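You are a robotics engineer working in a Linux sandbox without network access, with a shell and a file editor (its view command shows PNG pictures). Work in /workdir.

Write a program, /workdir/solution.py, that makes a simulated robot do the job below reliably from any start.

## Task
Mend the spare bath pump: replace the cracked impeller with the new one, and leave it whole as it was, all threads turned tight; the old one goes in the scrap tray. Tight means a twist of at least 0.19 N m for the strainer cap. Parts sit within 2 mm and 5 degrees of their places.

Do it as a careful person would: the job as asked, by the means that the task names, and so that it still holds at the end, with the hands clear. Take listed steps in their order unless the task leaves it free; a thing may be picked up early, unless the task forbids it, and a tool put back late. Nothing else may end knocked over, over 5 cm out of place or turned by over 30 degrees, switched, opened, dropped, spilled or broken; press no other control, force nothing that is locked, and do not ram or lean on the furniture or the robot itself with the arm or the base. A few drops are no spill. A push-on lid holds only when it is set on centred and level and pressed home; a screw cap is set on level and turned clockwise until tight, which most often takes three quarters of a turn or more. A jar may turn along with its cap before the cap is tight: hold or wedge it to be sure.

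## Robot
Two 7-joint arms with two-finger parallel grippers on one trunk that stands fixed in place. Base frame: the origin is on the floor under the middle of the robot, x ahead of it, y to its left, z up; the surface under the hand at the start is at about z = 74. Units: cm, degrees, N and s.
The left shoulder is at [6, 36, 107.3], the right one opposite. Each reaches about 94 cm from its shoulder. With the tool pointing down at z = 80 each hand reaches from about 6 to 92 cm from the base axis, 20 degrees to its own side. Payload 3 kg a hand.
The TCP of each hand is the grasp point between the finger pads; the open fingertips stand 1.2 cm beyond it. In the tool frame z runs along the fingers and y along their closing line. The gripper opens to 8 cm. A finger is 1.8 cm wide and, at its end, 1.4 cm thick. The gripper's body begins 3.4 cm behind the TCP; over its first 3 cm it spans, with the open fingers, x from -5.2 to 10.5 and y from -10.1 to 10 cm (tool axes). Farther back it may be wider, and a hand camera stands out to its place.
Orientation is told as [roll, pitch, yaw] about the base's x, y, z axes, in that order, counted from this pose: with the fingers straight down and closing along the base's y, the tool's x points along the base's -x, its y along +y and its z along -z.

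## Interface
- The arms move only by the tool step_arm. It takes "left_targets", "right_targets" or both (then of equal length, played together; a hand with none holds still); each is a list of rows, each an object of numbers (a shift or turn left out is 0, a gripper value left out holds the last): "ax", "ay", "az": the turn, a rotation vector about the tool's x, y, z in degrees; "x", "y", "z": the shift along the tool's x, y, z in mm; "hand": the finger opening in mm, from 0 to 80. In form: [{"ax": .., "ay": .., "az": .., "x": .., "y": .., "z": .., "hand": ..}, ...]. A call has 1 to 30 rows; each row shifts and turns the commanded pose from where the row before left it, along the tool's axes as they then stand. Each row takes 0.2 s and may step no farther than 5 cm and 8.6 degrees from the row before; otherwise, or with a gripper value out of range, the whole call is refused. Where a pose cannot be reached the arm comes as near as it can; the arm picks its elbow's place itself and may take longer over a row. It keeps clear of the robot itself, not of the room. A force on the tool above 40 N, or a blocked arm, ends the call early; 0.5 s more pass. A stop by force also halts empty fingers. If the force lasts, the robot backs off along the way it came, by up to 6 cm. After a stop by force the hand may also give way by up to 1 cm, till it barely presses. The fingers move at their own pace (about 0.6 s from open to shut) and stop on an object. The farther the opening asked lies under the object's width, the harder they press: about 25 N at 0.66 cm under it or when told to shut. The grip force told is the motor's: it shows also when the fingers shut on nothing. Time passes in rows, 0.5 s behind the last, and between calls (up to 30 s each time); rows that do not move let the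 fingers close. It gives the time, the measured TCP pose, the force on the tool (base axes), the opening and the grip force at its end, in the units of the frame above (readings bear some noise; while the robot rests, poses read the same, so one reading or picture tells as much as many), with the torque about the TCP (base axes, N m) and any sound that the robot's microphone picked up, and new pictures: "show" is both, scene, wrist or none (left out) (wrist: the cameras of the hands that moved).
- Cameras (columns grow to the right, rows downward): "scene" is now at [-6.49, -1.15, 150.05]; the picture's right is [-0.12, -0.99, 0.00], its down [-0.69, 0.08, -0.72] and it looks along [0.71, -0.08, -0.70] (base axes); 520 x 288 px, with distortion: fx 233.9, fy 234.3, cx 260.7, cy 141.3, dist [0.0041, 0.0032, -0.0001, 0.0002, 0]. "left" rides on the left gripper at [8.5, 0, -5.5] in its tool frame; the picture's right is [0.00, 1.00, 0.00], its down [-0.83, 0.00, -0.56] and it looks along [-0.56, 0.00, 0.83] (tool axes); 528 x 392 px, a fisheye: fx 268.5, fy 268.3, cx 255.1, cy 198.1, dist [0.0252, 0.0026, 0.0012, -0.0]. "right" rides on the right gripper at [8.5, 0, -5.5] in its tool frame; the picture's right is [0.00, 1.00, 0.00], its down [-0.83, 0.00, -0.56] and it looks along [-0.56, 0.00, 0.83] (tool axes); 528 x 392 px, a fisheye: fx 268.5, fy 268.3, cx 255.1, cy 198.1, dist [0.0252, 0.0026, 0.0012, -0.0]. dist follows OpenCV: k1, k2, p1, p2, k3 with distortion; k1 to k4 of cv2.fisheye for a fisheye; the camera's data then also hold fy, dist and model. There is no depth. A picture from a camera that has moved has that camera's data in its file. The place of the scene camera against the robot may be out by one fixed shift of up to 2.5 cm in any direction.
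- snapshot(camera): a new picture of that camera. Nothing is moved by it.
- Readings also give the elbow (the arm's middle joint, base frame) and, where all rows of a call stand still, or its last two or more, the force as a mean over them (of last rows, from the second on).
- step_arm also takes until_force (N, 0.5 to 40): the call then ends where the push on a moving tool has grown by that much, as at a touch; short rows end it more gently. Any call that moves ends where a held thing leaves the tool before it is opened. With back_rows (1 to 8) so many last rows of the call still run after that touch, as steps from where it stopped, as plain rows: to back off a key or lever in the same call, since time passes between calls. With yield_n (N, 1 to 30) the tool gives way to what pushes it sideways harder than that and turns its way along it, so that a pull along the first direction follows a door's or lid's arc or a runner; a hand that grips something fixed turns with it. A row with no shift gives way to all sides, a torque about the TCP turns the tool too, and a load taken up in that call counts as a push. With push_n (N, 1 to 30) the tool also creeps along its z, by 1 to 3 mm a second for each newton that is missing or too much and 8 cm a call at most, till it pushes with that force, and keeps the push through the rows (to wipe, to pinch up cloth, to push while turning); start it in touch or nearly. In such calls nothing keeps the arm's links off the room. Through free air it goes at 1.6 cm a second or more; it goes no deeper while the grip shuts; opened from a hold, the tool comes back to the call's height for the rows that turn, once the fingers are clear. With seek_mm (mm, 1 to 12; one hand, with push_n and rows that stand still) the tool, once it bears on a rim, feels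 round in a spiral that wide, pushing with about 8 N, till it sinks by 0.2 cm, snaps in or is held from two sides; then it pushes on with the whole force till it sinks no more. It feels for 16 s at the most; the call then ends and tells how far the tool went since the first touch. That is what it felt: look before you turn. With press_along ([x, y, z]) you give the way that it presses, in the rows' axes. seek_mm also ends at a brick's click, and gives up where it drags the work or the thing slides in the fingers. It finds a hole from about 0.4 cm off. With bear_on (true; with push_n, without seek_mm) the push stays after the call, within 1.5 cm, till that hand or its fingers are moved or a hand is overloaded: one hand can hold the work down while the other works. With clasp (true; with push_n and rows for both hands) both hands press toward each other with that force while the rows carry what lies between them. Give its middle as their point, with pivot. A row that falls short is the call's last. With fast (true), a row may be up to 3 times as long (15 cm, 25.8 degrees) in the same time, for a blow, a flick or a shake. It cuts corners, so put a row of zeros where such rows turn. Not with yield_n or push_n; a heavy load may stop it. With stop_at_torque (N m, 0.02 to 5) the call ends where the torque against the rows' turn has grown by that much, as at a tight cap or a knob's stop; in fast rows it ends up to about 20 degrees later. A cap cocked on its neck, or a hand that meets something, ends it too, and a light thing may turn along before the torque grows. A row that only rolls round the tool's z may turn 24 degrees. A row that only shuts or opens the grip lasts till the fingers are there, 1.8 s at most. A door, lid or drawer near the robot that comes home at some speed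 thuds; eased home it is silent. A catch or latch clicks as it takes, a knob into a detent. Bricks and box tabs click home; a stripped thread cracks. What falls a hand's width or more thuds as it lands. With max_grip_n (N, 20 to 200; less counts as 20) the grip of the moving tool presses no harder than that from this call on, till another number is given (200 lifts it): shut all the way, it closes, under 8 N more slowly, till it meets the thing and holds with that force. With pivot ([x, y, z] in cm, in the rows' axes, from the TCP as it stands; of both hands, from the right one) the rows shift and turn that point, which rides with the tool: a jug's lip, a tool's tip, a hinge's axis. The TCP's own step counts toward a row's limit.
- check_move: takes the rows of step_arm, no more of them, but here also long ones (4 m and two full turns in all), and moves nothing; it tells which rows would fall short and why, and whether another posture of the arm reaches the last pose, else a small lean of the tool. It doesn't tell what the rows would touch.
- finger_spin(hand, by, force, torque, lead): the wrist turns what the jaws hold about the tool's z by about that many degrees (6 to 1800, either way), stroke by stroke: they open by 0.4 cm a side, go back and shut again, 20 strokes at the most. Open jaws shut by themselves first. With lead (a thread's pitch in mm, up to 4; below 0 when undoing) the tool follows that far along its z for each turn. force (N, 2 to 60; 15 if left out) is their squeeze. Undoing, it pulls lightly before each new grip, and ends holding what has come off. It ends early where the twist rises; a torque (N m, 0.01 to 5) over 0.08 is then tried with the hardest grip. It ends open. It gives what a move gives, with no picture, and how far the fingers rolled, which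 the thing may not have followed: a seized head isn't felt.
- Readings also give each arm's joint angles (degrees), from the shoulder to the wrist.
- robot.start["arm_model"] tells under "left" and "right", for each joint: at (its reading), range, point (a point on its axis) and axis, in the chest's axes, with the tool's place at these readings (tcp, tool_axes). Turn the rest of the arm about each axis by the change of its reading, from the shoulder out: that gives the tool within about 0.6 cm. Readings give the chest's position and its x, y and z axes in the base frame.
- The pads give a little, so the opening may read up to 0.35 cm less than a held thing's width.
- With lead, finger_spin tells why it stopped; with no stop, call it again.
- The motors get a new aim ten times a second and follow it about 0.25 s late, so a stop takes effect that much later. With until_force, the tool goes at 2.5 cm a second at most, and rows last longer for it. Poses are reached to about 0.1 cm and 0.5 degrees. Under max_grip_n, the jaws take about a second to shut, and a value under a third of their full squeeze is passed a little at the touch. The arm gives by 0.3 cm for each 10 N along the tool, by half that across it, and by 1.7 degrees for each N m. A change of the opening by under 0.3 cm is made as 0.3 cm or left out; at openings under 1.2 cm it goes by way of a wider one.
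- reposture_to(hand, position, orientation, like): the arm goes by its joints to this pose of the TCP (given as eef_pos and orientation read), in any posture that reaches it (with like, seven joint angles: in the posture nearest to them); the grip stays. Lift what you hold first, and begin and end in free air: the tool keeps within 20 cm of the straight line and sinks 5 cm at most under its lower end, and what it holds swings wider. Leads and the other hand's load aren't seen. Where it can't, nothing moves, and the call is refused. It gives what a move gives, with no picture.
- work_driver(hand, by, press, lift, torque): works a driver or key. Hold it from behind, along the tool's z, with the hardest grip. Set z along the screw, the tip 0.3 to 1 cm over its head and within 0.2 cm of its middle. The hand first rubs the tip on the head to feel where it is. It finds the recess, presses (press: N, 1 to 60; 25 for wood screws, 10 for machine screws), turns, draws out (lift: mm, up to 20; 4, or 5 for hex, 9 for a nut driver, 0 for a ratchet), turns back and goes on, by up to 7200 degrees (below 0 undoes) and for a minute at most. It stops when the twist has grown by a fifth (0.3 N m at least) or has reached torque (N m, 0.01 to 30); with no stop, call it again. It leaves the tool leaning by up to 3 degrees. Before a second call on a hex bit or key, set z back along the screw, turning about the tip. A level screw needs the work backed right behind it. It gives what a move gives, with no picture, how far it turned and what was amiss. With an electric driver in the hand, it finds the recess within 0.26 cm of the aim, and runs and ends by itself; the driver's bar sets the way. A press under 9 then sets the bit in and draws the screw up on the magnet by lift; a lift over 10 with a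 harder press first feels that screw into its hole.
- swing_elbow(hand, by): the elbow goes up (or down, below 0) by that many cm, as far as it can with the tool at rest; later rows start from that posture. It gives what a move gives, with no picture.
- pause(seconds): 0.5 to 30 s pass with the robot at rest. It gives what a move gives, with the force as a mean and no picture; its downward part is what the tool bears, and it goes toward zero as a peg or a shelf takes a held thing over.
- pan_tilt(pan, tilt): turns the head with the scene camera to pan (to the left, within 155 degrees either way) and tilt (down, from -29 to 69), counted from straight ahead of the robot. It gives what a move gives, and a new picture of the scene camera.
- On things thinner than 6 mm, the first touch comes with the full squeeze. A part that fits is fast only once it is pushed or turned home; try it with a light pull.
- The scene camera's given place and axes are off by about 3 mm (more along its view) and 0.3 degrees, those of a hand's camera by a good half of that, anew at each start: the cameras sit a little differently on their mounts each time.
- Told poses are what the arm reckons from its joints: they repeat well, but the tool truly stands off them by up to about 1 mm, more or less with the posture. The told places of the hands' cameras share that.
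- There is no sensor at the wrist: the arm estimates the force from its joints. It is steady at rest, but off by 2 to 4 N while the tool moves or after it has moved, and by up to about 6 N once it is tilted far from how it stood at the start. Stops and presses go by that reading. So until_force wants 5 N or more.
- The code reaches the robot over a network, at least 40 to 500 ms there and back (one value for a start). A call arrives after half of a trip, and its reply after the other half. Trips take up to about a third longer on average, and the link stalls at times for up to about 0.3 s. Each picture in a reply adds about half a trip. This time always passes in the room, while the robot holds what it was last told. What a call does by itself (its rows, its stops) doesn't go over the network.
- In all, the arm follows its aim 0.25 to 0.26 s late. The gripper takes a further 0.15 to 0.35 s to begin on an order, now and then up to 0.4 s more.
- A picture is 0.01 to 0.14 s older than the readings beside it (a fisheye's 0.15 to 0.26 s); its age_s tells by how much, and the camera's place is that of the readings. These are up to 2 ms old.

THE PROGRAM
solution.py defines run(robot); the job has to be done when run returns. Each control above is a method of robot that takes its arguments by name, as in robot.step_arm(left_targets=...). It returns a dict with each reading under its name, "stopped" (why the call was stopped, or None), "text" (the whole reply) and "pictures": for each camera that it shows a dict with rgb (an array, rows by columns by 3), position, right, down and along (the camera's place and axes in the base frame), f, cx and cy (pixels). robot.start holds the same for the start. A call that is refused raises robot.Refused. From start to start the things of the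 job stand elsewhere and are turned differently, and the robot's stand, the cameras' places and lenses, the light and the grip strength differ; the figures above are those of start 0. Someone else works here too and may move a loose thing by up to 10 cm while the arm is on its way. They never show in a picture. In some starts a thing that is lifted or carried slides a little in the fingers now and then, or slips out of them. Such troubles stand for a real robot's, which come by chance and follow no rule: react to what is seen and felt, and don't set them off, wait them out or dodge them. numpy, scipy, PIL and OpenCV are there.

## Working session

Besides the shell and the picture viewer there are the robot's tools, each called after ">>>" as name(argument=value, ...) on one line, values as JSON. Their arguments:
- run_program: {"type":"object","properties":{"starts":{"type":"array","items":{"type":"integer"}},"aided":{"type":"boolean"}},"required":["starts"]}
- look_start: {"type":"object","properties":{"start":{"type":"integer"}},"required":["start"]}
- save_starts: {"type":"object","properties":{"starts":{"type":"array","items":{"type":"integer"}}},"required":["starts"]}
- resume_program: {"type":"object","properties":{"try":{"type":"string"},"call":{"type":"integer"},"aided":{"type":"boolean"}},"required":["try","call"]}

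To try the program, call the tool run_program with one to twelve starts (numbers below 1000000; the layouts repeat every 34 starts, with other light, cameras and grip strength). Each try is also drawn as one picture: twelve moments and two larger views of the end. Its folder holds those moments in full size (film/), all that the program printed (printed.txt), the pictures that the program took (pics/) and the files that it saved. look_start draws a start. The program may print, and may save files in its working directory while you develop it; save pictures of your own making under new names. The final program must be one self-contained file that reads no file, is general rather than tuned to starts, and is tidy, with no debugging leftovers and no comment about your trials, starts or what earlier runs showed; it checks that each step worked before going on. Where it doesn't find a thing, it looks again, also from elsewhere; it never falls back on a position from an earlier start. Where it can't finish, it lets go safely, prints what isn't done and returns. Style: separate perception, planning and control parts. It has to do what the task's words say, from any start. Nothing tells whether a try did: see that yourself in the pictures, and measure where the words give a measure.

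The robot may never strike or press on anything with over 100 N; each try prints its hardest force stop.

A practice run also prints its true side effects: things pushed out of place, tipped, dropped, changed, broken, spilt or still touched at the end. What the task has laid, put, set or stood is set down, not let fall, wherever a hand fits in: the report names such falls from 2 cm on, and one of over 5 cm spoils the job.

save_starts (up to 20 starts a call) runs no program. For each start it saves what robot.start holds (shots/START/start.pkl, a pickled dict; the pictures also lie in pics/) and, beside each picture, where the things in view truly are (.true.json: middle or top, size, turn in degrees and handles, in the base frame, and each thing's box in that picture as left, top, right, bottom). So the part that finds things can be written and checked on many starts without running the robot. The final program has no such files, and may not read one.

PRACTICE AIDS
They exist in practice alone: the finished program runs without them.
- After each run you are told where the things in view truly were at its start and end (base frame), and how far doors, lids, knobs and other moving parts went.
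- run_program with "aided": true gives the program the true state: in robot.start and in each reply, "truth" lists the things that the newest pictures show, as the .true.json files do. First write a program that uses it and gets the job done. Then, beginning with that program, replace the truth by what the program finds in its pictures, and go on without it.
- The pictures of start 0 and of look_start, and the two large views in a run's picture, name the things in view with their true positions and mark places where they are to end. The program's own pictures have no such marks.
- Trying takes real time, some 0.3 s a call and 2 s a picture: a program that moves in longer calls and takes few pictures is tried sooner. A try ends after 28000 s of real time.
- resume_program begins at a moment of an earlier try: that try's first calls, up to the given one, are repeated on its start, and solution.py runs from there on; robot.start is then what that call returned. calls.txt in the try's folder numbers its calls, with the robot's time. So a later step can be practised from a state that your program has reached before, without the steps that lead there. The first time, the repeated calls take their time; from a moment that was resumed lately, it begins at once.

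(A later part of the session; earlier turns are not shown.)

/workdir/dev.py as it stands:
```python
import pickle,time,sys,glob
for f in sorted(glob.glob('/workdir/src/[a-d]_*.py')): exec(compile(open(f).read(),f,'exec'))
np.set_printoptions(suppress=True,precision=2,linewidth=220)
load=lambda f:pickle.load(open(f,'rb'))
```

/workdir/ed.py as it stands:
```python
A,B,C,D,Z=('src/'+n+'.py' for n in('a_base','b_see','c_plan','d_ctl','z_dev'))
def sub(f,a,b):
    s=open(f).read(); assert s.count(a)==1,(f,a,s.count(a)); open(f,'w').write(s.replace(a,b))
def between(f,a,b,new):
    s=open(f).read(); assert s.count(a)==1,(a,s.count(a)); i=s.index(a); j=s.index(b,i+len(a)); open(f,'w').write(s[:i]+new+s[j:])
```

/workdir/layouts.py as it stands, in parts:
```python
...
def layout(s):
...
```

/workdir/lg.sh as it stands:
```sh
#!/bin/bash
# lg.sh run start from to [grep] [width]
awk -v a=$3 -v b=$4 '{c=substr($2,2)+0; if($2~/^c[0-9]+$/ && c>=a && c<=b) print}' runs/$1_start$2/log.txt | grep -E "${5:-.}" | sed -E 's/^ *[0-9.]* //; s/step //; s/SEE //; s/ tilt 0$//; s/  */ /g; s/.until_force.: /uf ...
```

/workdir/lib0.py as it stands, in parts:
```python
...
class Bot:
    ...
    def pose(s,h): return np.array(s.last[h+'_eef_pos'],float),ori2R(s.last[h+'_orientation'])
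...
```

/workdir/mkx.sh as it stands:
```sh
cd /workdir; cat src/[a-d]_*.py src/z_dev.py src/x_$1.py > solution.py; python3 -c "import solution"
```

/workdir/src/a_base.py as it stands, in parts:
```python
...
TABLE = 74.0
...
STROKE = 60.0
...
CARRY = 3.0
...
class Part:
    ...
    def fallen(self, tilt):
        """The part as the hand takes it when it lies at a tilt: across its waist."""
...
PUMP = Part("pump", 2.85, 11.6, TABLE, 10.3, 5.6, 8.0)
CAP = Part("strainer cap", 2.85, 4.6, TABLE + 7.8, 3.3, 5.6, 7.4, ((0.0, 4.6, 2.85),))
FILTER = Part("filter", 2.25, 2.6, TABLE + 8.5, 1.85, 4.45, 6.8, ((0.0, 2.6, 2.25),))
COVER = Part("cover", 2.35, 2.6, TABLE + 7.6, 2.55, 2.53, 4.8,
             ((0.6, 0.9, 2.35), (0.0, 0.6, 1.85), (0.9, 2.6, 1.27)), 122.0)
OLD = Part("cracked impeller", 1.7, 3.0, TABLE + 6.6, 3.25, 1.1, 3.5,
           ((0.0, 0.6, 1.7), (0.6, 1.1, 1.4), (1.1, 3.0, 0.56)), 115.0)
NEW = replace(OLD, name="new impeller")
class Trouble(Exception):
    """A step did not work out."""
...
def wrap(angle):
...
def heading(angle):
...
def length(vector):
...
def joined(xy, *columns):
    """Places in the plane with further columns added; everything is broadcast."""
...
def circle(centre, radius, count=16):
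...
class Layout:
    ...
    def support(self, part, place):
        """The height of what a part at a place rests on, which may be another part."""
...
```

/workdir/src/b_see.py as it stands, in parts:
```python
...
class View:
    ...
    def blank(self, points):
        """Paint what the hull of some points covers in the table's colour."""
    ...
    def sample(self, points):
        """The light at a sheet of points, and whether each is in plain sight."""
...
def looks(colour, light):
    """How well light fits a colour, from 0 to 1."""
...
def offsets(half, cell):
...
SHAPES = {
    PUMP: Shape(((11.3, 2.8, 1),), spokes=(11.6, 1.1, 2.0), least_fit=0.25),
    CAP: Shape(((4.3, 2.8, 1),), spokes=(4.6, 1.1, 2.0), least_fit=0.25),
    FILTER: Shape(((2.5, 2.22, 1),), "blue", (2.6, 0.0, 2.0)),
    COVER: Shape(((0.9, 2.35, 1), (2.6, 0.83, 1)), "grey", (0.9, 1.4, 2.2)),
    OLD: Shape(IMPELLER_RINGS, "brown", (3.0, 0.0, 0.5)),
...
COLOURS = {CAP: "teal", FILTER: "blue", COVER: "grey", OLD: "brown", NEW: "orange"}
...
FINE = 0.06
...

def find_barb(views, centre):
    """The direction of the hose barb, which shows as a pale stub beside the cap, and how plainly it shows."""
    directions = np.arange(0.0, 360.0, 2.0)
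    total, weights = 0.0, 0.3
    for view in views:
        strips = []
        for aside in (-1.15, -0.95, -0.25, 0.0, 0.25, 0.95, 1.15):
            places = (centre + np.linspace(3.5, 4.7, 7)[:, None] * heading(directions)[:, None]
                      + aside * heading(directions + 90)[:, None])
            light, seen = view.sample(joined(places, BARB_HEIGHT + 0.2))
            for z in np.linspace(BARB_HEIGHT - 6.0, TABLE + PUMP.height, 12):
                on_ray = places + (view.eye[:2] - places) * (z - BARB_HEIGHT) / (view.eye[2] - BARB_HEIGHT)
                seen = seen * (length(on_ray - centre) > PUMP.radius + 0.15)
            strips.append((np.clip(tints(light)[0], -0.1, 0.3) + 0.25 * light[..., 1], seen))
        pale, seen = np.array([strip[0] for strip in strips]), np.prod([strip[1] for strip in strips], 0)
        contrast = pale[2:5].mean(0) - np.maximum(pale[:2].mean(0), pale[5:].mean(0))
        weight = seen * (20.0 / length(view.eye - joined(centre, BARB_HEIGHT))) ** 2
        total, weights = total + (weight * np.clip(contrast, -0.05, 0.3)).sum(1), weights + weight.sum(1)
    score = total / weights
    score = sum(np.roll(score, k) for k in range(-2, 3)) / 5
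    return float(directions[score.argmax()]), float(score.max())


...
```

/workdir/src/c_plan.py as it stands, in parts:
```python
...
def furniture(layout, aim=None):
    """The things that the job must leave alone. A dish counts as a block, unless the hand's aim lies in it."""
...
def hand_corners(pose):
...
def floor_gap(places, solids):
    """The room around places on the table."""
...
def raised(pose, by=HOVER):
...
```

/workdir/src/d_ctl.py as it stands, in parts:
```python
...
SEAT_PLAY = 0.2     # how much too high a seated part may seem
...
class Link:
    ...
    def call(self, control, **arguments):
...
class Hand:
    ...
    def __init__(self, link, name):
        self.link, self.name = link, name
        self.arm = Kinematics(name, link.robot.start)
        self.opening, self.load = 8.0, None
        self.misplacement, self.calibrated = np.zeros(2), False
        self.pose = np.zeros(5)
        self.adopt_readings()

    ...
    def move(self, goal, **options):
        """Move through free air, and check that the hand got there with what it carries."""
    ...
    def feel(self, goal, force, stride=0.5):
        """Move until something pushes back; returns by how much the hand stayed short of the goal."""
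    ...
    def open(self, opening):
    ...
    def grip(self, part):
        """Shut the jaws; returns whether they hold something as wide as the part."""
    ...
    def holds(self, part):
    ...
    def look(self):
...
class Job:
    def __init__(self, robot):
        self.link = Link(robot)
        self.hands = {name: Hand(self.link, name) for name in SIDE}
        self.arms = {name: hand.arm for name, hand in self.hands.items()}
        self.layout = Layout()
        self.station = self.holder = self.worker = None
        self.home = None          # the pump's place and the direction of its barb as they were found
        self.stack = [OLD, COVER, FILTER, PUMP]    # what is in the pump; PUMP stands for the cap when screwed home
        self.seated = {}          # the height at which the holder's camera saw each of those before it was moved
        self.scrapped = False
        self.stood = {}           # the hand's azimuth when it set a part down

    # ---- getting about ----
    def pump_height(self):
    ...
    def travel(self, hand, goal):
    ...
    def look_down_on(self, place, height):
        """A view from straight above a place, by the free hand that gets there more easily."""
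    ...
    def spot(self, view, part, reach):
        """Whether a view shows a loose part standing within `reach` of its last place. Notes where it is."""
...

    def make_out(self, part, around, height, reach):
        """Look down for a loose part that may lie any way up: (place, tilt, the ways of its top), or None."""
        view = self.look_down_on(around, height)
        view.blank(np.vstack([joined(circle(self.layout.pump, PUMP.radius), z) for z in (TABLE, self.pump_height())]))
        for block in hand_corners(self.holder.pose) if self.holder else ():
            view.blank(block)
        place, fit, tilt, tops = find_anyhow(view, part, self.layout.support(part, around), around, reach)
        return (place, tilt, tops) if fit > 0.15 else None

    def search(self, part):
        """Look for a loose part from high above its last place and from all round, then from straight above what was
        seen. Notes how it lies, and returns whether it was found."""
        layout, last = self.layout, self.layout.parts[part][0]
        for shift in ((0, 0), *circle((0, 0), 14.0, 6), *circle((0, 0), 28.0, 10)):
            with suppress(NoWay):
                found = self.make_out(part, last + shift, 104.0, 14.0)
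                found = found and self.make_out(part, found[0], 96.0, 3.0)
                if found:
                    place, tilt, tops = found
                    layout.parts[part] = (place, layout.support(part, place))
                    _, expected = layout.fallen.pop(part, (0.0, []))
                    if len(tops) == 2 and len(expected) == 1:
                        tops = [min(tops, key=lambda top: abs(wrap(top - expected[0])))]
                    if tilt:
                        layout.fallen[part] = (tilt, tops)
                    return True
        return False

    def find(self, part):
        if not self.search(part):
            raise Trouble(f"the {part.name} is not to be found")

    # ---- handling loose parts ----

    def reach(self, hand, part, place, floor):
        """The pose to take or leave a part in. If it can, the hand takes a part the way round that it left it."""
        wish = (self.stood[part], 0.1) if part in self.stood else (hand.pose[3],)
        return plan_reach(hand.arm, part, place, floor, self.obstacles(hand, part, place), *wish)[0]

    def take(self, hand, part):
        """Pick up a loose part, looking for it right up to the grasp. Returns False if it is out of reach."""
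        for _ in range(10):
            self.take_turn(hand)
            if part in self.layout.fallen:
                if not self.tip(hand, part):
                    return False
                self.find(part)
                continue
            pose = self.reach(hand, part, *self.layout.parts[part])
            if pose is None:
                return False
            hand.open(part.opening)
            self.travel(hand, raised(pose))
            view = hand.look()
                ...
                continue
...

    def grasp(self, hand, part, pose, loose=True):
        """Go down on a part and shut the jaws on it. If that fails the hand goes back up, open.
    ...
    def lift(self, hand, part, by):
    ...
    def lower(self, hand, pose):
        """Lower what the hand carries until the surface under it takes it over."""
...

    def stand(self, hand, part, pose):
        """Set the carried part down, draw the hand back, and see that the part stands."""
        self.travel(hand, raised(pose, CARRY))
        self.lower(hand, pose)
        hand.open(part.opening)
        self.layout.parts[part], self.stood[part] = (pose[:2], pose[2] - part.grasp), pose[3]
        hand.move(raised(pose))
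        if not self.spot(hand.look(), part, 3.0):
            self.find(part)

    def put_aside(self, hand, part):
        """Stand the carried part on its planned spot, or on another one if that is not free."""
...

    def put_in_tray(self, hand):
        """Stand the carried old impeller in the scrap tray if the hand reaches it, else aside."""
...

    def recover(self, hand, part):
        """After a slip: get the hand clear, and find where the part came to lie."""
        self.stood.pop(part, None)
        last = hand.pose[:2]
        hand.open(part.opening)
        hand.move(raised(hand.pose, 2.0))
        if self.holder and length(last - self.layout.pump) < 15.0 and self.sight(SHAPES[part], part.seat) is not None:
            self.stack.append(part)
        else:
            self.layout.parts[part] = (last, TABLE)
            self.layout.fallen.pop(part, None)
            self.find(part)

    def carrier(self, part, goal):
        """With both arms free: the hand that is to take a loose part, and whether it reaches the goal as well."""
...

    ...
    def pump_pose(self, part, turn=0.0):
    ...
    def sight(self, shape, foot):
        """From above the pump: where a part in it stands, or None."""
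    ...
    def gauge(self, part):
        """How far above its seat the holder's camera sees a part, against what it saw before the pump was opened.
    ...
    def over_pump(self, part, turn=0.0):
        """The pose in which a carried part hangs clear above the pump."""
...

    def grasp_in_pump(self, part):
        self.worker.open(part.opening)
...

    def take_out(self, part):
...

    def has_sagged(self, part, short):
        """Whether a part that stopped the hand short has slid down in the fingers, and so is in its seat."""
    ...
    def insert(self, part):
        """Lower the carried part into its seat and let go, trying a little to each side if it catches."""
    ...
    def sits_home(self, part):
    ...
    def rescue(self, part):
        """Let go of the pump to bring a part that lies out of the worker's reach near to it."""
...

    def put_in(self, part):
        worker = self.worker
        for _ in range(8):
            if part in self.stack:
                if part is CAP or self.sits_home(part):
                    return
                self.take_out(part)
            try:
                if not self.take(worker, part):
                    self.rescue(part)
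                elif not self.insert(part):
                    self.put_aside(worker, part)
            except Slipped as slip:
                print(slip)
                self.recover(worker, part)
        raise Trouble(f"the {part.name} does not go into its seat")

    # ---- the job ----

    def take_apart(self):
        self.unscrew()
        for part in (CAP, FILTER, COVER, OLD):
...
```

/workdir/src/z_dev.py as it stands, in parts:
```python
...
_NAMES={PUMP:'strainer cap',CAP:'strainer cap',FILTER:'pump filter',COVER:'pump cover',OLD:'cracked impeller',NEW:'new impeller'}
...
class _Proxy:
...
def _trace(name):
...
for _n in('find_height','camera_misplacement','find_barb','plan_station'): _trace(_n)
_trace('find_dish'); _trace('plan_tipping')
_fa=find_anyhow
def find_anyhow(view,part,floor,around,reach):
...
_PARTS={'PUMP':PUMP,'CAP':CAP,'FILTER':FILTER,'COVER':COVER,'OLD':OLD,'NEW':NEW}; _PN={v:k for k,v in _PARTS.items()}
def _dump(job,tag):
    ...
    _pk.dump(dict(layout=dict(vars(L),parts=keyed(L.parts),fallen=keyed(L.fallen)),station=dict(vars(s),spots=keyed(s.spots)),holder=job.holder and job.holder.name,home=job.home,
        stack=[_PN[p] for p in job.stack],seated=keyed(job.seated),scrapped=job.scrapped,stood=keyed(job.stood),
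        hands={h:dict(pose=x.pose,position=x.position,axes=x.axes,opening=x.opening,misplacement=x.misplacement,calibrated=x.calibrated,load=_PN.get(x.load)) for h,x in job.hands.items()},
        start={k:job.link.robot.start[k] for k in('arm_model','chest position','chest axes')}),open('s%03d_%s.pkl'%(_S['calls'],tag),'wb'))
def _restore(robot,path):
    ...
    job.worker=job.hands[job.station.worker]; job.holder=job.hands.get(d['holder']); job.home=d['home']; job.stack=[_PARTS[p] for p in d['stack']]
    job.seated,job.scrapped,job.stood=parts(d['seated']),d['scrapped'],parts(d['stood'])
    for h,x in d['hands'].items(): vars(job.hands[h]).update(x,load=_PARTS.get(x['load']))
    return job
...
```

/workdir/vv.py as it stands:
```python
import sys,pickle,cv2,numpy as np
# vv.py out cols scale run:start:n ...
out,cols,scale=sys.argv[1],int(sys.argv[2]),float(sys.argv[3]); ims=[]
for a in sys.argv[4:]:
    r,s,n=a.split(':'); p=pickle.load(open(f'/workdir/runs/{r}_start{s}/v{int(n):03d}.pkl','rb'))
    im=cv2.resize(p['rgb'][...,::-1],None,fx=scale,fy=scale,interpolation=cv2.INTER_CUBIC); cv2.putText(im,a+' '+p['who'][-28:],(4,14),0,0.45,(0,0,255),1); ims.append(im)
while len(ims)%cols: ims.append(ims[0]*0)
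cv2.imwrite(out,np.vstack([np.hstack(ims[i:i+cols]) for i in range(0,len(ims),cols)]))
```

```bash
cd /workdir && ./lg.sh 028 14 60 300 'ANY|STOP|CALC find_h|sight|insert' 190 | cut -c1-175 | head -70
```

```text
c80 r recover/sight/travel:filter 1 [70.97, -5.9, 89.82] F [0.7, -1.5, 0.5] Tz -0.01 0.53 w 6.83 0.0 
c81 repo r recover/sight/travel:filter 0 [70.97, -5.89, 89.81] F [1.1, -1.4, 1.0] Tz 0.01 0.52 w 6.83 0.0 
c82 v013 recover/sight:filter filter foot 82.50 [71.04 -5.83] fit 0.42 off [0.03 0.11] err [-0.06 0.17] [82.5, 85.2]
c83 v014 take_out/grasp_in_pump/sight:filter filter foot 82.50 [71.04 -5.82] fit 0.43 off [0.03 0.12] err [-0.06 0.18] [82.5, 85.2]
c84 CALC find_height (82.62656387512382, 0.4280146062374115)
c93 r take_out/put_aside/stand/lower:filter 12 {uf5.0} [79.19, -23.85, 75.9] F [1.0, 0.0, 1.1] Tz -0.02 0.52 w 4.51 26.7 STOP row 12 the force on the tool changed by as much a
c121 r recover/sight/travel:filter 1 [71.06, -5.88, 89.84] F [0.3, -1.3, 0.9] Tz 0.01 0.43 w 6.83 0.2 
c122 repo r recover/sight/travel:filter 0 [71.05, -5.91, 89.8] F [0.4, -1.6, 0.2] Tz 0.02 0.42 w 6.83 0.1 
c123 v022 recover/sight:filter filter foot 82.50 [71.02 -5.94] fit 0.00 off [0. 0.] err [-13.18 1.46] [74.0, 76.6] tilt 180
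c126 ANY v023 recover/find/search/make_out:filter [84.05 -7.14] fit 0.90 180.0 [0. 15.] true [84.2, -7.4, 75.3] 180
c129 ANY v024 recover/find/search/make_out:filter [84.13 -7.21] fit 0.91 180.0 [0. 15.] true [84.2, -7.4, 75.3] 180
c155 r put_in/rescue/fetch/bring/take/tip/travel:filter 12 [74.14, 10.81, 85.25] F [1.5, -0.1, -0.3] Tz 0.07 0.23 w 0.0 21.4 STOP row 10 the held thing left the tool
c162 ANY v025 put_in/rescue/fetch/bring/recover/find/search/make_out:filter [68.47 5.07] fit 0.91 180.0 [0. 15.] true [68.4, 5.0, 75.3] 180
c165 ANY v026 put_in/rescue/fetch/bring/recover/find/search/make_out:filter [68.39 5.07] fit 0.94 180.0 [0. 15.] true [68.4, 5.0, 75.3] 180
c180 l put_in/rescue/fetch/bring/take/tip/lower:filter 11 {uf5.0} [68.42, 5.11, 76.67] F [-1.4, 0.6, -0.9] Tz 0.51 0.01 w 4.35 26.9 STOP row 9 the force on the tool changed by
c181 l put_in/rescue/fetch/bring/take/tip/lower:filter 4 {uf8.0} [68.43, 5.08, 76.67] F [-2.3, 0.8, -1.6] Tz 0.4 -0.02 w 4.35 27.2 STOP row 3 the force on the tool changed by 
c187 ANY v027 put_in/rescue/fetch/bring/take/find/search/make_out:filter [68.51 5.55] fit 0.55 90.0 [60. 240.] true [68.6, 5.8, 76.2] 90
c190 ANY v028 put_in/rescue/fetch/bring/take/find/search/make_out:filter [68.51 5.55] fit 0.51 90.0 [60. 240.] true [68.6, 5.8, 76.2] 90
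c198 l put_in/rescue/fetch/bring/take/tip/lower:filter 13 {uf5.0} [68.49, 5.6, 76.34] F [-2.7, -0.1, -0.4] Tz 0.48 -0.13 w 4.4 26.9 STOP row 13 the force on the tool changed b
c204 ANY v029 put_in/rescue/fetch/bring/take/find/search/make_out:filter [68.88 5.79] fit 0.69 0.0 [] true [69.0, 6.1, 75.3] 0
c207 ANY v030 put_in/rescue/fetch/bring/take/find/search/make_out:filter [68.95 5.86] fit 0.71 0.0 [] true [69.0, 6.1, 75.3] 0
c222 l put_in/rescue/fetch/bring/stand/lower:filter 12 {uf5.0} [65.06, -17.99, 75.77] F [-1.7, 0.9, -0.8] Tz 0.24 -0.01 w 4.51 26.7 STOP row 12 the force on the tool changed b
c250 r put_in/take/grasp:filter 11 {uf8.0} [65.12, -17.74, 76.52] F [0.8, 1.1, -0.8] Tz 0.06 0.58 w 6.83 0.0 STOP row 11 the force on the tool changed by as much as was asked
c256 r put_in/take/grasp:filter 11 {uf8.0} [65.2, -17.73, 76.53] F [0.7, -0.6, -0.7] Tz 0.06 0.62 w 6.83 0.0 STOP row 11 the force on the tool changed by as much as was asked
c262 r put_in/take/grasp:filter 11 {uf8.0} [65.2, -17.7, 76.41] F [0.1, 0.1, 0.2] Tz 0.12 0.67 w 6.83 0.0 STOP row 11 the force on the tool changed by as much as was asked
c268 r put_in/take/grasp:filter 11 {uf8.0} [65.08, -17.74, 76.08] F [0.8, 0.3, 0.2] Tz 0.08 0.61 w 6.83 0.0 STOP row 11 the force on the tool changed by as much as was asked
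c272 r put_in/insert/travel:filter 5 [65.1, -17.68, 89.6] F [-0.3, 1.4, -1.0] Tz 0.1 0.6 w 4.4 26.8 
c273 repo r put_in/insert/travel:filter 0 [65.11, -17.76, 89.53] F [0.4, 1.6, -0.9] Tz 0.04 0.59 w 4.4 27.3 
c274 r put_in/insert/travel:filter 19 [65.02, -17.79, 89.52] F [0.1, 0.3, 0.3] Tz -0.15 0.59 w 4.4 26.9 
c275 repo r put_in/insert/travel:filter 0 [65.06, -17.7, 89.52] F [1.0, -0.8, 0.8] Tz 0.0 0.52 w 4.4 27.2 
c276 r put_in/insert/travel:filter 6 [71.07, -5.4, 89.51] F [2.0, -0.8, -1.0] Tz 0.05 0.51 w 4.4 26.4 
c277 repo r put_in/insert/travel:filter 0 [71.06, -5.45, 89.55] F [2.1, -0.1, -0.4] Tz 0.05 0.53 w 4.4 27.0 
c278 r put_in/insert:filter 1 [71.06, -5.45, 89.55] F [2.1, 0.1, -0.3] Tz 0.04 0.5 w 4.4 26.8 
c279 r put_in/insert:filter 11 {uf12.0} [71.15, -5.45, 84.6] F [0.2, -0.7, 8.6] Tz 0.18 0.42 w 4.4 26.8 
c280 r put_in/insert:filter 1 68.0 [71.16, -5.47, 84.6] F [1.2, -0.3, -0.1] Tz 0.12 0.51 w 6.8 0.1 
c282 r put_in/sits_home/sight/travel:filter 1 [71.1, -5.48, 89.84] F [1.3, 0.0, 0.2] Tz 0.04 0.46 w 6.8 0.1 
c283 repo r put_in/sits_home/sight/travel:filter 0 [71.1, -5.48, 89.84] F [1.4, -0.1, 0.3] Tz 0.03 0.46 w 6.8 0.1 
c284 v042 put_in/sits_home/sight:filter filter foot 82.50 [71.17 -5.36] fit 0.43 off [0.07 0.11] err [-0.03 0.14] [82.5, 85.1]
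c285 CALC find_height (82.68031745793634, 0.3830214738845825)
c295 r travel: 5 [75.18, -15.9, 88.0] F [1.4, 0.5, 0.2] Tz 0.08 0.36 w 1.94 0.1 STOP row 4 the held thing left the tool
```

```bash
cd /workdir && ./lg.sh 028 14 224 272 '.' 190 | cut -c1-150 | grep -v repo | head -60; python3 - <<'EOF'
from dev import *
for n in range(33,42):
    p=load(f'runs/028_start14/v{n:03d}.pkl'); print(n,p['who'],p['cam'],p['hand']['right'][0],p['hand']['left'][0])
EOF
python3 vv.py view/a.png 2 1.0 028:14:37 028:14:40
```

```text
c224 l put_in/rescue/fetch/bring/stand:filter 2 [65.0, -17.88, 81.44] F [-1.3, 1.7, 0.5] Tz 0.31 -0.02 w 6.8 0.0 
c225 v033 put_in/rescue/fetch/bring/stand/spot:filter filter foot 74.00 [65.12 -18. ] fit 0.63 off [0.1 -0.06] err [-0.08 -0.2 ] [74.0, 76.6]
c226 l put_in/rescue/hold_pump/take_turn/rest/travel:filter 5 [64.9, -17.83, 99.97] F [-1.8, 1.7, -0.2] Tz 0.31 0.04 w 6.8 0.1 
c228 l put_in/rescue/hold_pump/take_turn/rest/travel:filter 14 [52.0, 40.04, 111.97] F [-0.5, -0.1, -1.5] Tz 0.22 0.01 w 6.8 0.1 
c230 r put_in/rescue/hold_pump:filter 1 74.0 [51.97, -39.98, 112.02] F [1.2, -1.1, -0.4] Tz -0.09 0.21 w 7.42 0.1 
c231 r put_in/rescue/hold_pump/travel:filter 12 [70.83, -5.81, 95.39] F [1.3, 0.0, -1.1] Tz -0.05 0.24 w 7.42 0.1 
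c233 v034 put_in/rescue/hold_pump/pump_in_place:filter cover foot 81.60 [71.16 -5.55] fit 0.42 off [0.14 0.39] err [-0.04 0.25] [81.6, 84.2]
c234 l put_in/rescue/hold_pump:filter 1 80.0 [51.97, 40.02, 111.99] F [-0.8, 0.5, -2.0] Tz 0.24 0.12 w 7.99 0.1 
c235 l put_in/rescue/hold_pump/travel:filter 15 [71.88, -1.31, 93.42] F [-2.5, 1.2, -2.2] Tz 0.3 0.13 w 7.99 0.1 
c237 v035 put_in/rescue/hold_pump/pump_in_place:filter cover foot 81.60 [71.11 -5.52] fit 0.43 off [-0.05 0.03] err [-0.09 0.28] [81.6, 84.2]
c238 l put_in/rescue/hold_pump:filter 29 {uf8.0} [71.78, -1.32, 79.36] F [-4.7, -0.1, -1.7] Tz 0.62 0.03 w 7.99 0.1 
c240 v036 put_in/rescue/hold_pump/pump_in_place:filter cover foot 81.60 [71.1 -5.47] fit 0.43 off [-0.01 0.05] err [-0.1 0.33] [81.6, 84.2]
c241 l put_in/rescue/hold_pump:filter 8 {uf8.0} [71.18, -5.16, 79.4] F [-3.2, -0.1, -1.0] Tz 0.5 -0.04 w 7.99 0.1 
c242 l put_in/rescue/hold_pump:filter 1 0.0 [71.16, -5.14, 79.39] F [-3.4, -0.1, -1.1] Tz 0.51 -0.05 w 5.56 27.1 
c243 r put_in/take:filter 1 68.0 [71.02, -5.94, 95.3] F [1.4, -0.2, -1.0] Tz -0.04 0.51 w 6.83 0.0 
c244 r put_in/take/travel:filter 19 [65.1, -17.98, 95.22] F [1.4, 1.6, 0.5] Tz -0.01 0.55 w 6.83 0.2 
c246 r put_in/take/travel:filter 4 [65.12, -18.01, 81.4] F [0.6, 1.3, 0.0] Tz 0.04 0.59 w 6.83 0.1 
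c248 v037 put_in/take/spot:filter filter foot 74.00 [65.09 -17.7 ] fit 0.65 off [-0.03 0.3 ] err [-0.11 0.1 ] [74.0, 76.6]
c249 r put_in/take/grasp:filter 1 [65.12, -17.66, 81.41] F [1.3, -0.4, 0.1] Tz 0.01 0.53 w 6.83 0.1 
c250 r put_in/take/grasp:filter 11 {uf8.0} [65.12, -17.74, 76.52] F [0.8, 1.1, -0.8] Tz 0.06 0.58 w 6.83 0.0 STOP row 11 the force on the tool changed
c251 r put_in/take/grasp:filter 2 [65.08, -17.71, 82.04] F [0.3, 0.3, -0.7] Tz -0.11 0.59 w 6.83 0.0 
c252 r put_in/take/travel:filter 1 [65.1, -17.69, 81.33] F [1.5, -0.1, 0.1] Tz 0.11 0.6 w 6.83 0.0 
c254 v038 put_in/take/spot:filter filter foot 74.00 [65.11 -17.69] fit 0.64 off [0.02 0.01] err [-0.09 0.11] [74.0, 76.6]
c255 r put_in/take/grasp:filter 1 [65.09, -17.69, 81.33] F [1.6, -0.1, 0.0] Tz 0.12 0.59 w 6.83 0.2 
c256 r put_in/take/grasp:filter 11 {uf8.0} [65.2, -17.73, 76.53] F [0.7, -0.6, -0.7] Tz 0.06 0.62 w 6.83 0.0 STOP row 11 the force on the tool changed
c257 r put_in/take/grasp:filter 2 [65.08, -17.68, 82.03] F [0.4, 1.6, -1.0] Tz 0.0 0.61 w 6.83 0.0 
c258 r put_in/take/travel:filter 1 [64.98, -17.66, 81.3] F [0.6, 0.6, -0.3] Tz 0.19 0.61 w 6.83 0.1 
c260 v039 put_in/take/spot:filter filter foot 74.00 [65.09 -17.68] fit 0.64 off [-0.02 0. ] err [-0.11 0.12] [74.0, 76.6]
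c261 r put_in/take/grasp:filter 1 [65.08, -17.65, 81.28] F [0.2, -0.3, -1.1] Tz 0.05 0.61 w 6.83 0.0 
c262 r put_in/take/grasp:filter 11 {uf8.0} [65.2, -17.7, 76.41] F [0.1, 0.1, 0.2] Tz 0.12 0.67 w 6.83 0.0 STOP row 11 the force on the tool changed by
c263 r put_in/take/grasp:filter 2 [65.0, -17.68, 81.91] F [1.5, -1.0, -0.8] Tz -0.16 0.55 w 6.83 0.0 
c264 r put_in/take/travel:filter 1 [64.99, -17.68, 81.42] F [0.0, 0.5, -0.2] Tz 0.18 0.56 w 6.83 0.1 
c266 v040 put_in/take/spot:filter filter foot 74.00 [65.08 -17.69] fit 0.64 off [-0. -0.01] err [-0.12 0.11] [74.0, 76.6]
c267 r put_in/take/grasp:filter 1 [65.1, -17.68, 81.3] F [0.3, -0.1, 0.1] Tz 0.09 0.58 w 6.83 0.1 
c268 r put_in/take/grasp:filter 11 {uf8.0} [65.08, -17.74, 76.08] F [0.8, 0.3, 0.2] Tz 0.08 0.61 w 6.83 0.0 STOP row 11 the force on the tool changed 
c269 v041 put_in/take/grasp/in_jaws:filter filter foot 74.23 [65.05 -17.79] fit 0.56 off [-0.03 -0.05] err [-0.15 0.01] [74.0, 76.6]
c270 r put_in/take/grasp:filter 1 0.0 [65.08, -17.7, 76.13] F [-0.2, -1.0, -0.1] Tz 0.06 0.57 w 4.4 26.6 
c271 r put_in/take/lift:filter 3 [65.12, -17.65, 79.17] F [-0.2, 0.1, -1.7] Tz -0.09 0.57 w 4.4 27.1 
c272 r put_in/insert/travel:filter 5 [65.1, -17.68, 89.6] F [-0.3, 1.4, -1.0] Tz 0.1 0.6 w 4.4 26.8 
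33 put_in/rescue/fetch/bring/stand:filter left [ 52. -40. 112.   0.   0.] [ 65.02 -17.94  81.35  60.    32.  ]
34 put_in/rescue/hold_pump/pump_in_place:filter right [ 71.02  -5.94  95.3  -85.    32.  ] [ 52.  40. 112.   0.   0.]
35 put_in/rescue/hold_pump/pump_in_place:filter right [ 71.02  -5.94  95.3  -85.    32.  ] [71.91 -1.32 93.4  80.   82.5 ]
36 put_in/rescue/hold_pump/pump_in_place:filter right [ 71.02  -5.94  95.3  -85.    32.  ] [71.85 -1.29 79.4  80.   82.5 ]
37 put_in/take:filter right [ 65.12 -18.    81.35  60.    32.  ] [71.15 -5.18 79.4  80.   82.5 ]
38 put_in/take:filter right [ 65.09 -17.7   81.35  60.    32.  ] [71.15 -5.18 79.4  80.   82.5 ]
39 put_in/take:filter right [ 65.11 -17.69  81.35  60.    32.  ] [71.15 -5.18 79.4  80.   82.5 ]
40 put_in/take:filter right [ 65.09 -17.68  81.35  60.    32.  ] [71.15 -5.18 79.4  80.   82.5 ]
41 put_in/take/grasp/in_jaws:filter right [ 65.08 -17.74  76.08  59.85  31.6 ] [71.15 -5.18 79.4  80.   82.5 ]
```

View /workdir/view/a.png

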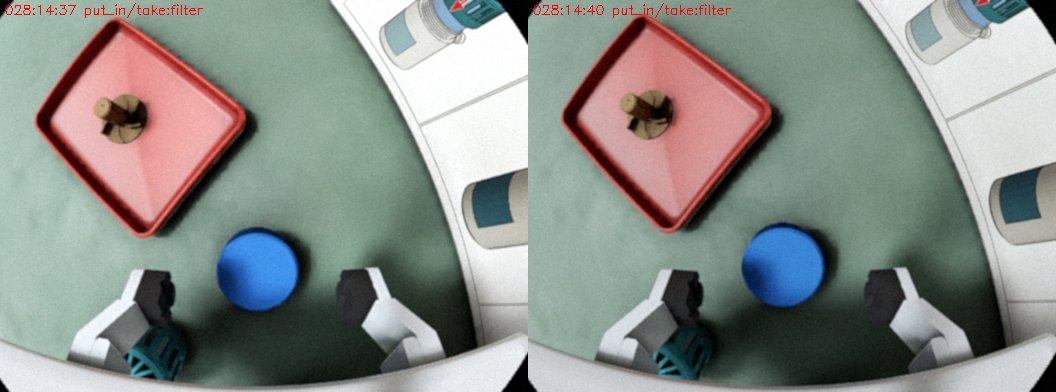

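```bash
cd /workdir && python3 - <<'EOF'
from ed import *
sub(D,"        self.stood = {}           # the hand's azimuth when it set a part down\n","")
sub(D,"        self.opening, self.load = 8.0, None\n","        self.opening, self.load = 8.0, None\n        self.stood = {}     # the poses in which it set parts down\n")
sub(D,"        wish = (self.stood[part], 0.1) if part in self.stood else (hand.pose[3],)\n","        stood = hand.stood.get(part)\n        wish = (stood[3], 0.1) if stood is not None and length(stood[:2] - place) < 1.0 else (hand.pose[3],)\n")
sub(D,"self.layout.parts[part], self.stood[part] = (pose[:2], pose[2] - part.grasp), pose[3]","self.layout.parts[part], hand.stood[part] = (pose[:2], pose[2] - part.grasp), pose")
sub(D,"        self.stood.pop(part, None)\n","")
sub(Z,",stood=keyed(job.stood),","," )
sub(Z,"load=_PN.get(x.load))","load=_PN.get(x.load),stood=keyed(x.stood))")
sub(Z,"job.seated,job.scrapped,job.stood=parts(d['seated']),d['scrapped'],parts(d['stood'])","job.seated,job.scrapped=parts(d['seated']),d['scrapped']")
sub(Z,"update(x,load=_PARTS.get(x['load']))","update(x,load=_PARTS.get(x['load']),stood=parts(x.get('stood',{})))")
EOF
cat > src/x_drop.py <<'EOF'
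def _truth(hand,part):
    r=hand.link.call('snapshot',camera=hand.name); t=[t for t in r['truth'] if t['name']==_NAMES[part]]
    return t[0] if t else None
def run(robot):
    R=_Proxy(robot); job=_restore(R,'/workdir/runs/021_start14/s226_put_in_NEW.pkl'); w=job.worker; L=job.layout
    rng=np.random.default_rng(SEED)
    try:
        for part in ORDER:
            for off,dz in DROPS.get(_PN[part],[]):
              try:
                if part in job.stack: job.take_out(part)
                if not job.take(w,part): job.rescue(part); job.take(w,part)
                h=job.over_pump(part); h[:2]+=off*heading(rng.uniform(0,360)); job.travel(w,h); w.move(raised(h,dz)); w.open(part.opening); w.link.call('pause',seconds=1.5)
                w.move(raised(h,2)); job.look_down_on(L.pump,102.0); t=_truth(w,part); n=_S['n']; job.holder.look()
                print(part.name[:6],off,dz,'v%d'%n,t and (np.round(t['centre'][:2]-L.pump,1),t['foot_top_z'],t['tilt']),'seat',part.seat)
                job.travel(w,raised(h,1))
              except Slipped as e: print(e)
              job.recover(w,part)
              print('   ->','in' if part in job.stack else (L.parts[part][0]-L.pump,L.fallen.get(part,(0,[]))[0],L.fallen.get(part,(0,[]))[1][:2]))
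            job.put_in(part)
    except Exception: print(_tb.format_exc()[-500:])
    open('log.txt','w').write('\n'.join(_LOG)+'\n')
SEED=1; ORDER=(NEW,COVER,FILTER,CAP)
DROPS={'CAP':[(0,0),(0.3,0),(0.6,-1),(1.0,-2)]}
EOF
bash mkx.sh drop
```

```text
(no output)
```

>>> resume_program(try="021_start14", call=226, aided=true)

```text
start 14: the program ran to its end; ended at 554 s after 177 calls; force stops 0; side effects: none; picture: runs/029_start14/film.png
truly, at the start (base frame, cm): spare bath pump middle [76.2, -12.1, 78.1], turned 96.0 degrees; new impeller middle [63.1, 19.9, 75.9], turned 108.0 degrees; pump filter middle [77.2, -12.0, 83.8], turned 96.0 degrees; strainer cap middle [77.2, -12.0, 83.3], turned 96.0 degrees; pump scrap top [67.8, -30.1, 74.4], turned 109.0 degrees; spares dish middle [63.1, 19.9, 74.8], turned 108.0 degrees; yellow t-shirt middle [42.2, 31.6, 77.2], its own corners (two of the hem, then the upper outer ends) [[50.1, 32.0, 74.1], [42.9, 31.2, 74.1], [37.3, 41.4, 74.1], [47.7, 23.9, 74.1]], the middle of its top edge [33.8, 33.8, 74.5], 20% lying open; scrap tray middle [67.8, -30.1, 74.8], turned 109.0 degrees; blue shorts middle [43.1, -49.6, 77.4], its own corners (two of the hem, then the upper outer ends) [[47.7, -50.6, 74.1], [46.8, -37.7, 74.1], [36.4, -37.8, 74.5], [33.8, -52.6, 74.2]], the middle of its top edge [41.1, -42.0, 74.1], 18% lying open; spare bath pump leaflet middle [42.6, -9.5, 87.3], turned 88.0 degrees
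truly, at the end (base frame, cm): spare bath pump middle [70.5, -7.1, 78.1], turned 153.0 degrees; pump cover middle [71.0, -6.1, 82.9], turned 169.0 degrees; pump filter middle [71.1, -6.1, 83.8], turned 154.0 degrees; strainer cap middle [71.6, -5.3, 85.8], turned -47.0 degrees; cracked impeller middle [68.0, -30.2, 75.9], turned 148.0 degrees; pump scrap top [67.8, -30.1, 74.4], turned 109.0 degrees; spares dish middle [63.1, 19.9, 74.8], turned 108.0 degrees; spare bath pump leaflet middle [42.6, -9.5, 87.3], turned 88.0 degrees; scrap tray middle [67.8, -30.1, 74.8], turned 109.0 degrees; blue shorts middle [43.1, -49.6, 77.4], its own corners (two of the hem, then the upper outer ends) [[47.7, -50.6, 74.1], [46.8, -37.7, 74.1], [36.4, -37.8, 74.5], [33.8, -52.6, 74.2]], the middle of its top edge [41.1, -42.0, 74.1], 18% lying open
strain 0 0 v15 (array([-0. , -0.2]), [81.8, 86.3], 0) seat 81.8
   -> in
the strainer cap slipped from the fingers
   -> (array([  3.75, -10.71]), 0, [])
strain 0.6 -1 v29 (array([0.7, 0.6]), [82.2, 89.4], 28) seat 81.8
   -> (array([-21.15,   8.88]), 90.0, [np.float64(150.0), np.float64(330.0)])
Traceback (most recent call last):
  File "solution.py", line 1915, in run
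    if not job.take(w,part): job.rescue(part); job.take(w,part)
                             ~~~~~~~~~~^^^^^^
  File "solution.py", line 1738, in rescue
    self.fetch(part, pose[:2])
    ~~~~~~~~~~^^^^^^^^^^^^^^^^
  File "solution.py", line 1516, in fetch
    raise Trouble(f"the {part.name} could not be brought near the pump")
<run_path>.Trouble: the strainer cap could not be brought near the pump
```

```bash
cd /workdir && cat > /tmp/p3.py <<'EOF'
from ed import *
sub(B,'''def find_barb(views, centre):''','''def find_patch(view, colour, z, around, reach):
    """The middle of what shows in a colour within `reach` of a place, or None if there is little of it."""
    grid = around + offsets(reach, FINE)
    area = FINE ** 2 * looks(colour, view.sample(joined(grid, z))[0]) * (length(grid - around) < reach)
    return (grid * area[..., None]).sum((0, 1)) / area.sum() if area.sum() > 3.0 else None


def find_barb(views, centre):''')
between(D,'    def make_out(self, part, around, height, reach):','    # ---- handling loose parts','''    def make_out(self, part, around, height, reach):
        """Look down for a loose part that may lie any way up: (place, tilt, the ways of its top), or None."""
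        layout, view = self.layout, self.look_down_on(around, height)
        view.blank(np.vstack([joined(circle(layout.pump, PUMP.radius), z) for z in (TABLE, self.pump_height())]))
        for corners in hand_corners(self.holder.pose) if self.holder else ():
            view.blank(corners)
        place, fit, tilt, tops = find_anyhow(view, part, layout.support(part, around), around, reach)
        return (place, tilt, tops) if fit > 0.15 and floor_gap(place[None], furniture(layout, place))[0] > -0.5 else None

    def search(self, part, last):
        """Look for a loose part from high above its last place and from all round, then from straight above what was
        seen. Notes how it lies, and returns whether it was found."""
        layout = self.layout
        for shift in ((0, 0), *circle((0, 0), 14.0, 6), *circle((0, 0), 28.0, 10)):
            with suppress(NoWay):
                found = self.make_out(part, last + shift, 104.0, 14.0)
                found = found and self.make_out(part, found[0], 96.0, 3.0)
                if found:
                    place, tilt, tops = found
                    layout.parts[part] = (place, layout.support(part, place))
                    _, expected = layout.fallen.pop(part, (0.0, []))
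                    if len(tops) == 2 and len(expected) == 1:
                        tops = [min(tops, key=lambda top: abs(wrap(top - expected[0])))]
                    if tilt:
                        layout.fallen[part] = (tilt, tops)
                    return True
        return False

    def find(self, part, last):
        if not self.search(part, last):
            raise Trouble(f"the {part.name} is not to be found")

''')
sub(D,'''                    return False
                self.find(part)''','''                    return False
                self.find(part, self.layout.parts[part][0])''')
sub(D,'''                self.find(part)
                continue''','''                self.find(part, pose[:2])
                continue''')
between(D,'    def stand(self, hand, part, pose):','    def put_aside(','''    def stand(self, hand, part, pose):
        """Set the carried part down, draw the hand back, and see how the part stands."""
        self.travel(hand, raised(pose, CARRY))
        self.lower(hand, pose)
        hand.open(part.opening if hand.holds(part) else 8.0)
        self.layout.parts[part], hand.stood[part] = (pose[:2], pose[2] - part.grasp), pose
        hand.move(raised(pose))
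        if not self.spot(hand.look(), part, 3.0):
            self.find(part, pose[:2])

''')
between(D,'    def recover(self, hand, part):','    def carrier(','''    def recover(self, hand, part):
        """After a slip: get the hand clear, and find where the part came to lie."""
        last = hand.pose[:2]
        hand.open(8.0)
        hand.move(raised(hand.pose, 2.0))
        if not self.holder or length(last - self.layout.pump) > 10.0:
            self.find(part, last)
        elif self.on_pump(part) is not None or not self.search(part, last):
            self.stack.append(part)

''')
between(D,'    def grasp_in_pump(self, part):','    def has_sagged(','''    def on_pump(self, part):
        """Where a part sits in the pump or lies askew on it, or None."""
        place = self.sight(SHAPES[part], part.seat)
        if place is None:
            place = find_patch(self.worker.look(), COLOURS[part], part.seat + part.height, self.layout.pump, 3.5)
        return place

    def grasp_in_pump(self, part):
        self.worker.open(part.opening)
        place = self.sight(SHAPES[part], part.seat)
        above = self.gauge(part)
        pose = raised(self.pump_pose(part), above if above > SEAT_PLAY else 0.0)
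        return self.grasp(self.worker, part, pose if place is None else joined(place, *pose[2:]), loose=False)

    def grasp_askew(self, part, turn):
        """Shut the wide open jaws on whatever of a part stands out above the pump."""
        worker = self.worker
        worker.open(8.0)
        place = self.on_pump(part)
        if place is None:
            return False
        pose = joined(place, *raised(self.pump_pose(part, turn), 0.7)[2:])
        self.travel(worker, raised(pose))
        if worker.feel(pose, 8.0) < 1.5 and (worker.grip(part) or worker.opening > part.width):
            return True
        worker.open(8.0)
        worker.move(raised(worker.pose))
        return False

    def take_out(self, part):
        """Take a part from the pump and set it down. If it is hard to get, it lies askew or has fallen off."""
        worker = self.worker
        for turn in (0.0, STROKE / 2, -STROKE / 2) * 2:
            try:
                if worker.load is part or (self.grasp_askew(part, turn) if turn else self.grasp_in_pump(part)):
                    self.stack.remove(part)
                    self.lift(worker, part, max(self.over_pump(part)[2] - worker.pose[2], CARRY))
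                    if part is OLD and OLD not in self.station.spots:
                        self.put_in_tray(worker)
                    else:
                        self.put_aside(worker, part)
                elif turn and self.on_pump(part) is None and self.search(part, self.layout.pump):
                    self.stack.remove(part)
            except Slipped as slip:
                print(slip)
                self.recover(worker, part)
            if part not in self.stack:
                return
        raise Trouble(f"the {part.name} could not be taken out")

''')
between(D,'    def put_in(self, part):','    # ---- the job','''    def put_in(self, part):
        """Seat a part and see that it sits home. A cap that went on straight is left between the open jaws."""
        worker = self.worker
        for _ in range(8):
            if part in self.stack:
                if self.sits_home(part):
                    return
                self.take_out(part)
            try:
                if not self.take(worker, part):
                    self.rescue(part)
                elif not self.insert(part):
                    self.put_aside(worker, part)
                elif part is CAP:
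                    return
            except Slipped as slip:
                print(slip)
                self.recover(worker, part)
        raise Trouble(f"the {part.name} does not go into its seat")

''')
EOF
python3 /tmp/p3.py; python3 - <<'EOF'
from ed import *
sub(Z,"_trace('find_dish');","_trace('find_dish'); _trace('find_patch');")
EOF
sed -i "s/^DROPS=.*/DROPS={'CAP':[(0.6,-1),(1.0,-2),(0.8,-2)],'FILTER':[(0.6,-2),(1.0,-2.5)]}/" src/x_drop.py; bash mkx.sh drop
```

```text
(no output)
```

>>> resume_program(try="021_start14", call=226, aided=true)

```text
start 14: the program ran to its end; ended at 1003 s after 471 calls; force stops 0; side effects: pump body is still touched; picture: runs/030_start14/film.png
truly, at the start (base frame, cm): spare bath pump middle [76.2, -12.1, 78.1], turned 96.0 degrees; new impeller middle [63.1, 19.9, 75.9], turned 108.0 degrees; pump filter middle [77.2, -12.0, 83.8], turned 96.0 degrees; strainer cap middle [77.2, -12.0, 83.3], turned 96.0 degrees; pump scrap top [67.8, -30.1, 74.4], turned 109.0 degrees; spares dish middle [63.1, 19.9, 74.8], turned 108.0 degrees; yellow t-shirt middle [42.2, 31.6, 77.2], its own corners (two of the hem, then the upper outer ends) [[50.1, 32.0, 74.1], [42.9, 31.2, 74.1], [37.3, 41.4, 74.1], [47.7, 23.9, 74.1]], the middle of its top edge [33.8, 33.8, 74.5], 20% lying open; scrap tray middle [67.8, -30.1, 74.8], turned 109.0 degrees; blue shorts middle [43.1, -49.6, 77.4], its own corners (two of the hem, then the upper outer ends) [[47.7, -50.6, 74.1], [46.8, -37.7, 74.1], [36.4, -37.8, 74.5], [33.8, -52.6, 74.2]], the middle of its top edge [41.1, -42.0, 74.1], 18% lying open; spare bath pump leaflet middle [42.6, -9.5, 87.3], turned 88.0 degrees
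truly, at the end (base frame, cm): spare bath pump middle [70.4, -7.0, 78.1], turned 153.0 degrees; pump cover middle [70.8, -6.0, 82.9], turned -174.0 degrees; pump filter middle [70.7, -6.0, 83.8], turned -49.0 degrees; strainer cap middle [77.1, -19.3, 76.8], turned -179.0 degrees; cracked impeller middle [68.0, -30.2, 75.9], turned 148.0 degrees; pump scrap top [67.8, -30.1, 74.4], turned 109.0 degrees; scrap tray middle [67.8, -30.1, 74.8], turned 109.0 degrees; spares dish middle [63.1, 19.9, 74.8], turned 108.0 degrees; spare bath pump leaflet middle [42.6, -9.5, 87.3], turned 88.0 degrees; blue shorts middle [43.1, -49.6, 77.4], its own corners (two of the hem, then the upper outer ends) [[47.7, -50.6, 74.1], [46.8, -37.7, 74.1], [36.4, -37.8, 74.5], [33.8, -52.6, 74.2]], the middle of its top edge [41.1, -42.0, 74.1], 18% lying open
filter 0.6 -2 v11 (array([-16.2,   3.9]), [74.0, 76.6], 0) seat 82.5
   -> (array([-16.27,   4.05]), 0, [])
filter 1.0 -2.5 v26 (array([ 8.5, -5.3]), [74.0, 76.6], 180) seat 82.5
   -> (array([ 8.47, -5.09]), 180.0, array([ 0., 15.]))
strain 0.6 -1 v51 (array([0.6, 0.6]), [82.1, 89.5], 28) seat 81.8
   -> in
the strainer cap slipped from the fingers
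Traceback (most recent call last):
  File "solution.py", line 1948, in run
    if not job.take(w,part): job.rescue(part); job.take(w,part)
           ~~~~~~~~^^^^^^^^
  File "solution.py", line 1325, in take
    raise Trouble(f"the {part.name} could not be picked up")
<run_path>.Trouble: the strainer cap could not be picked up
```

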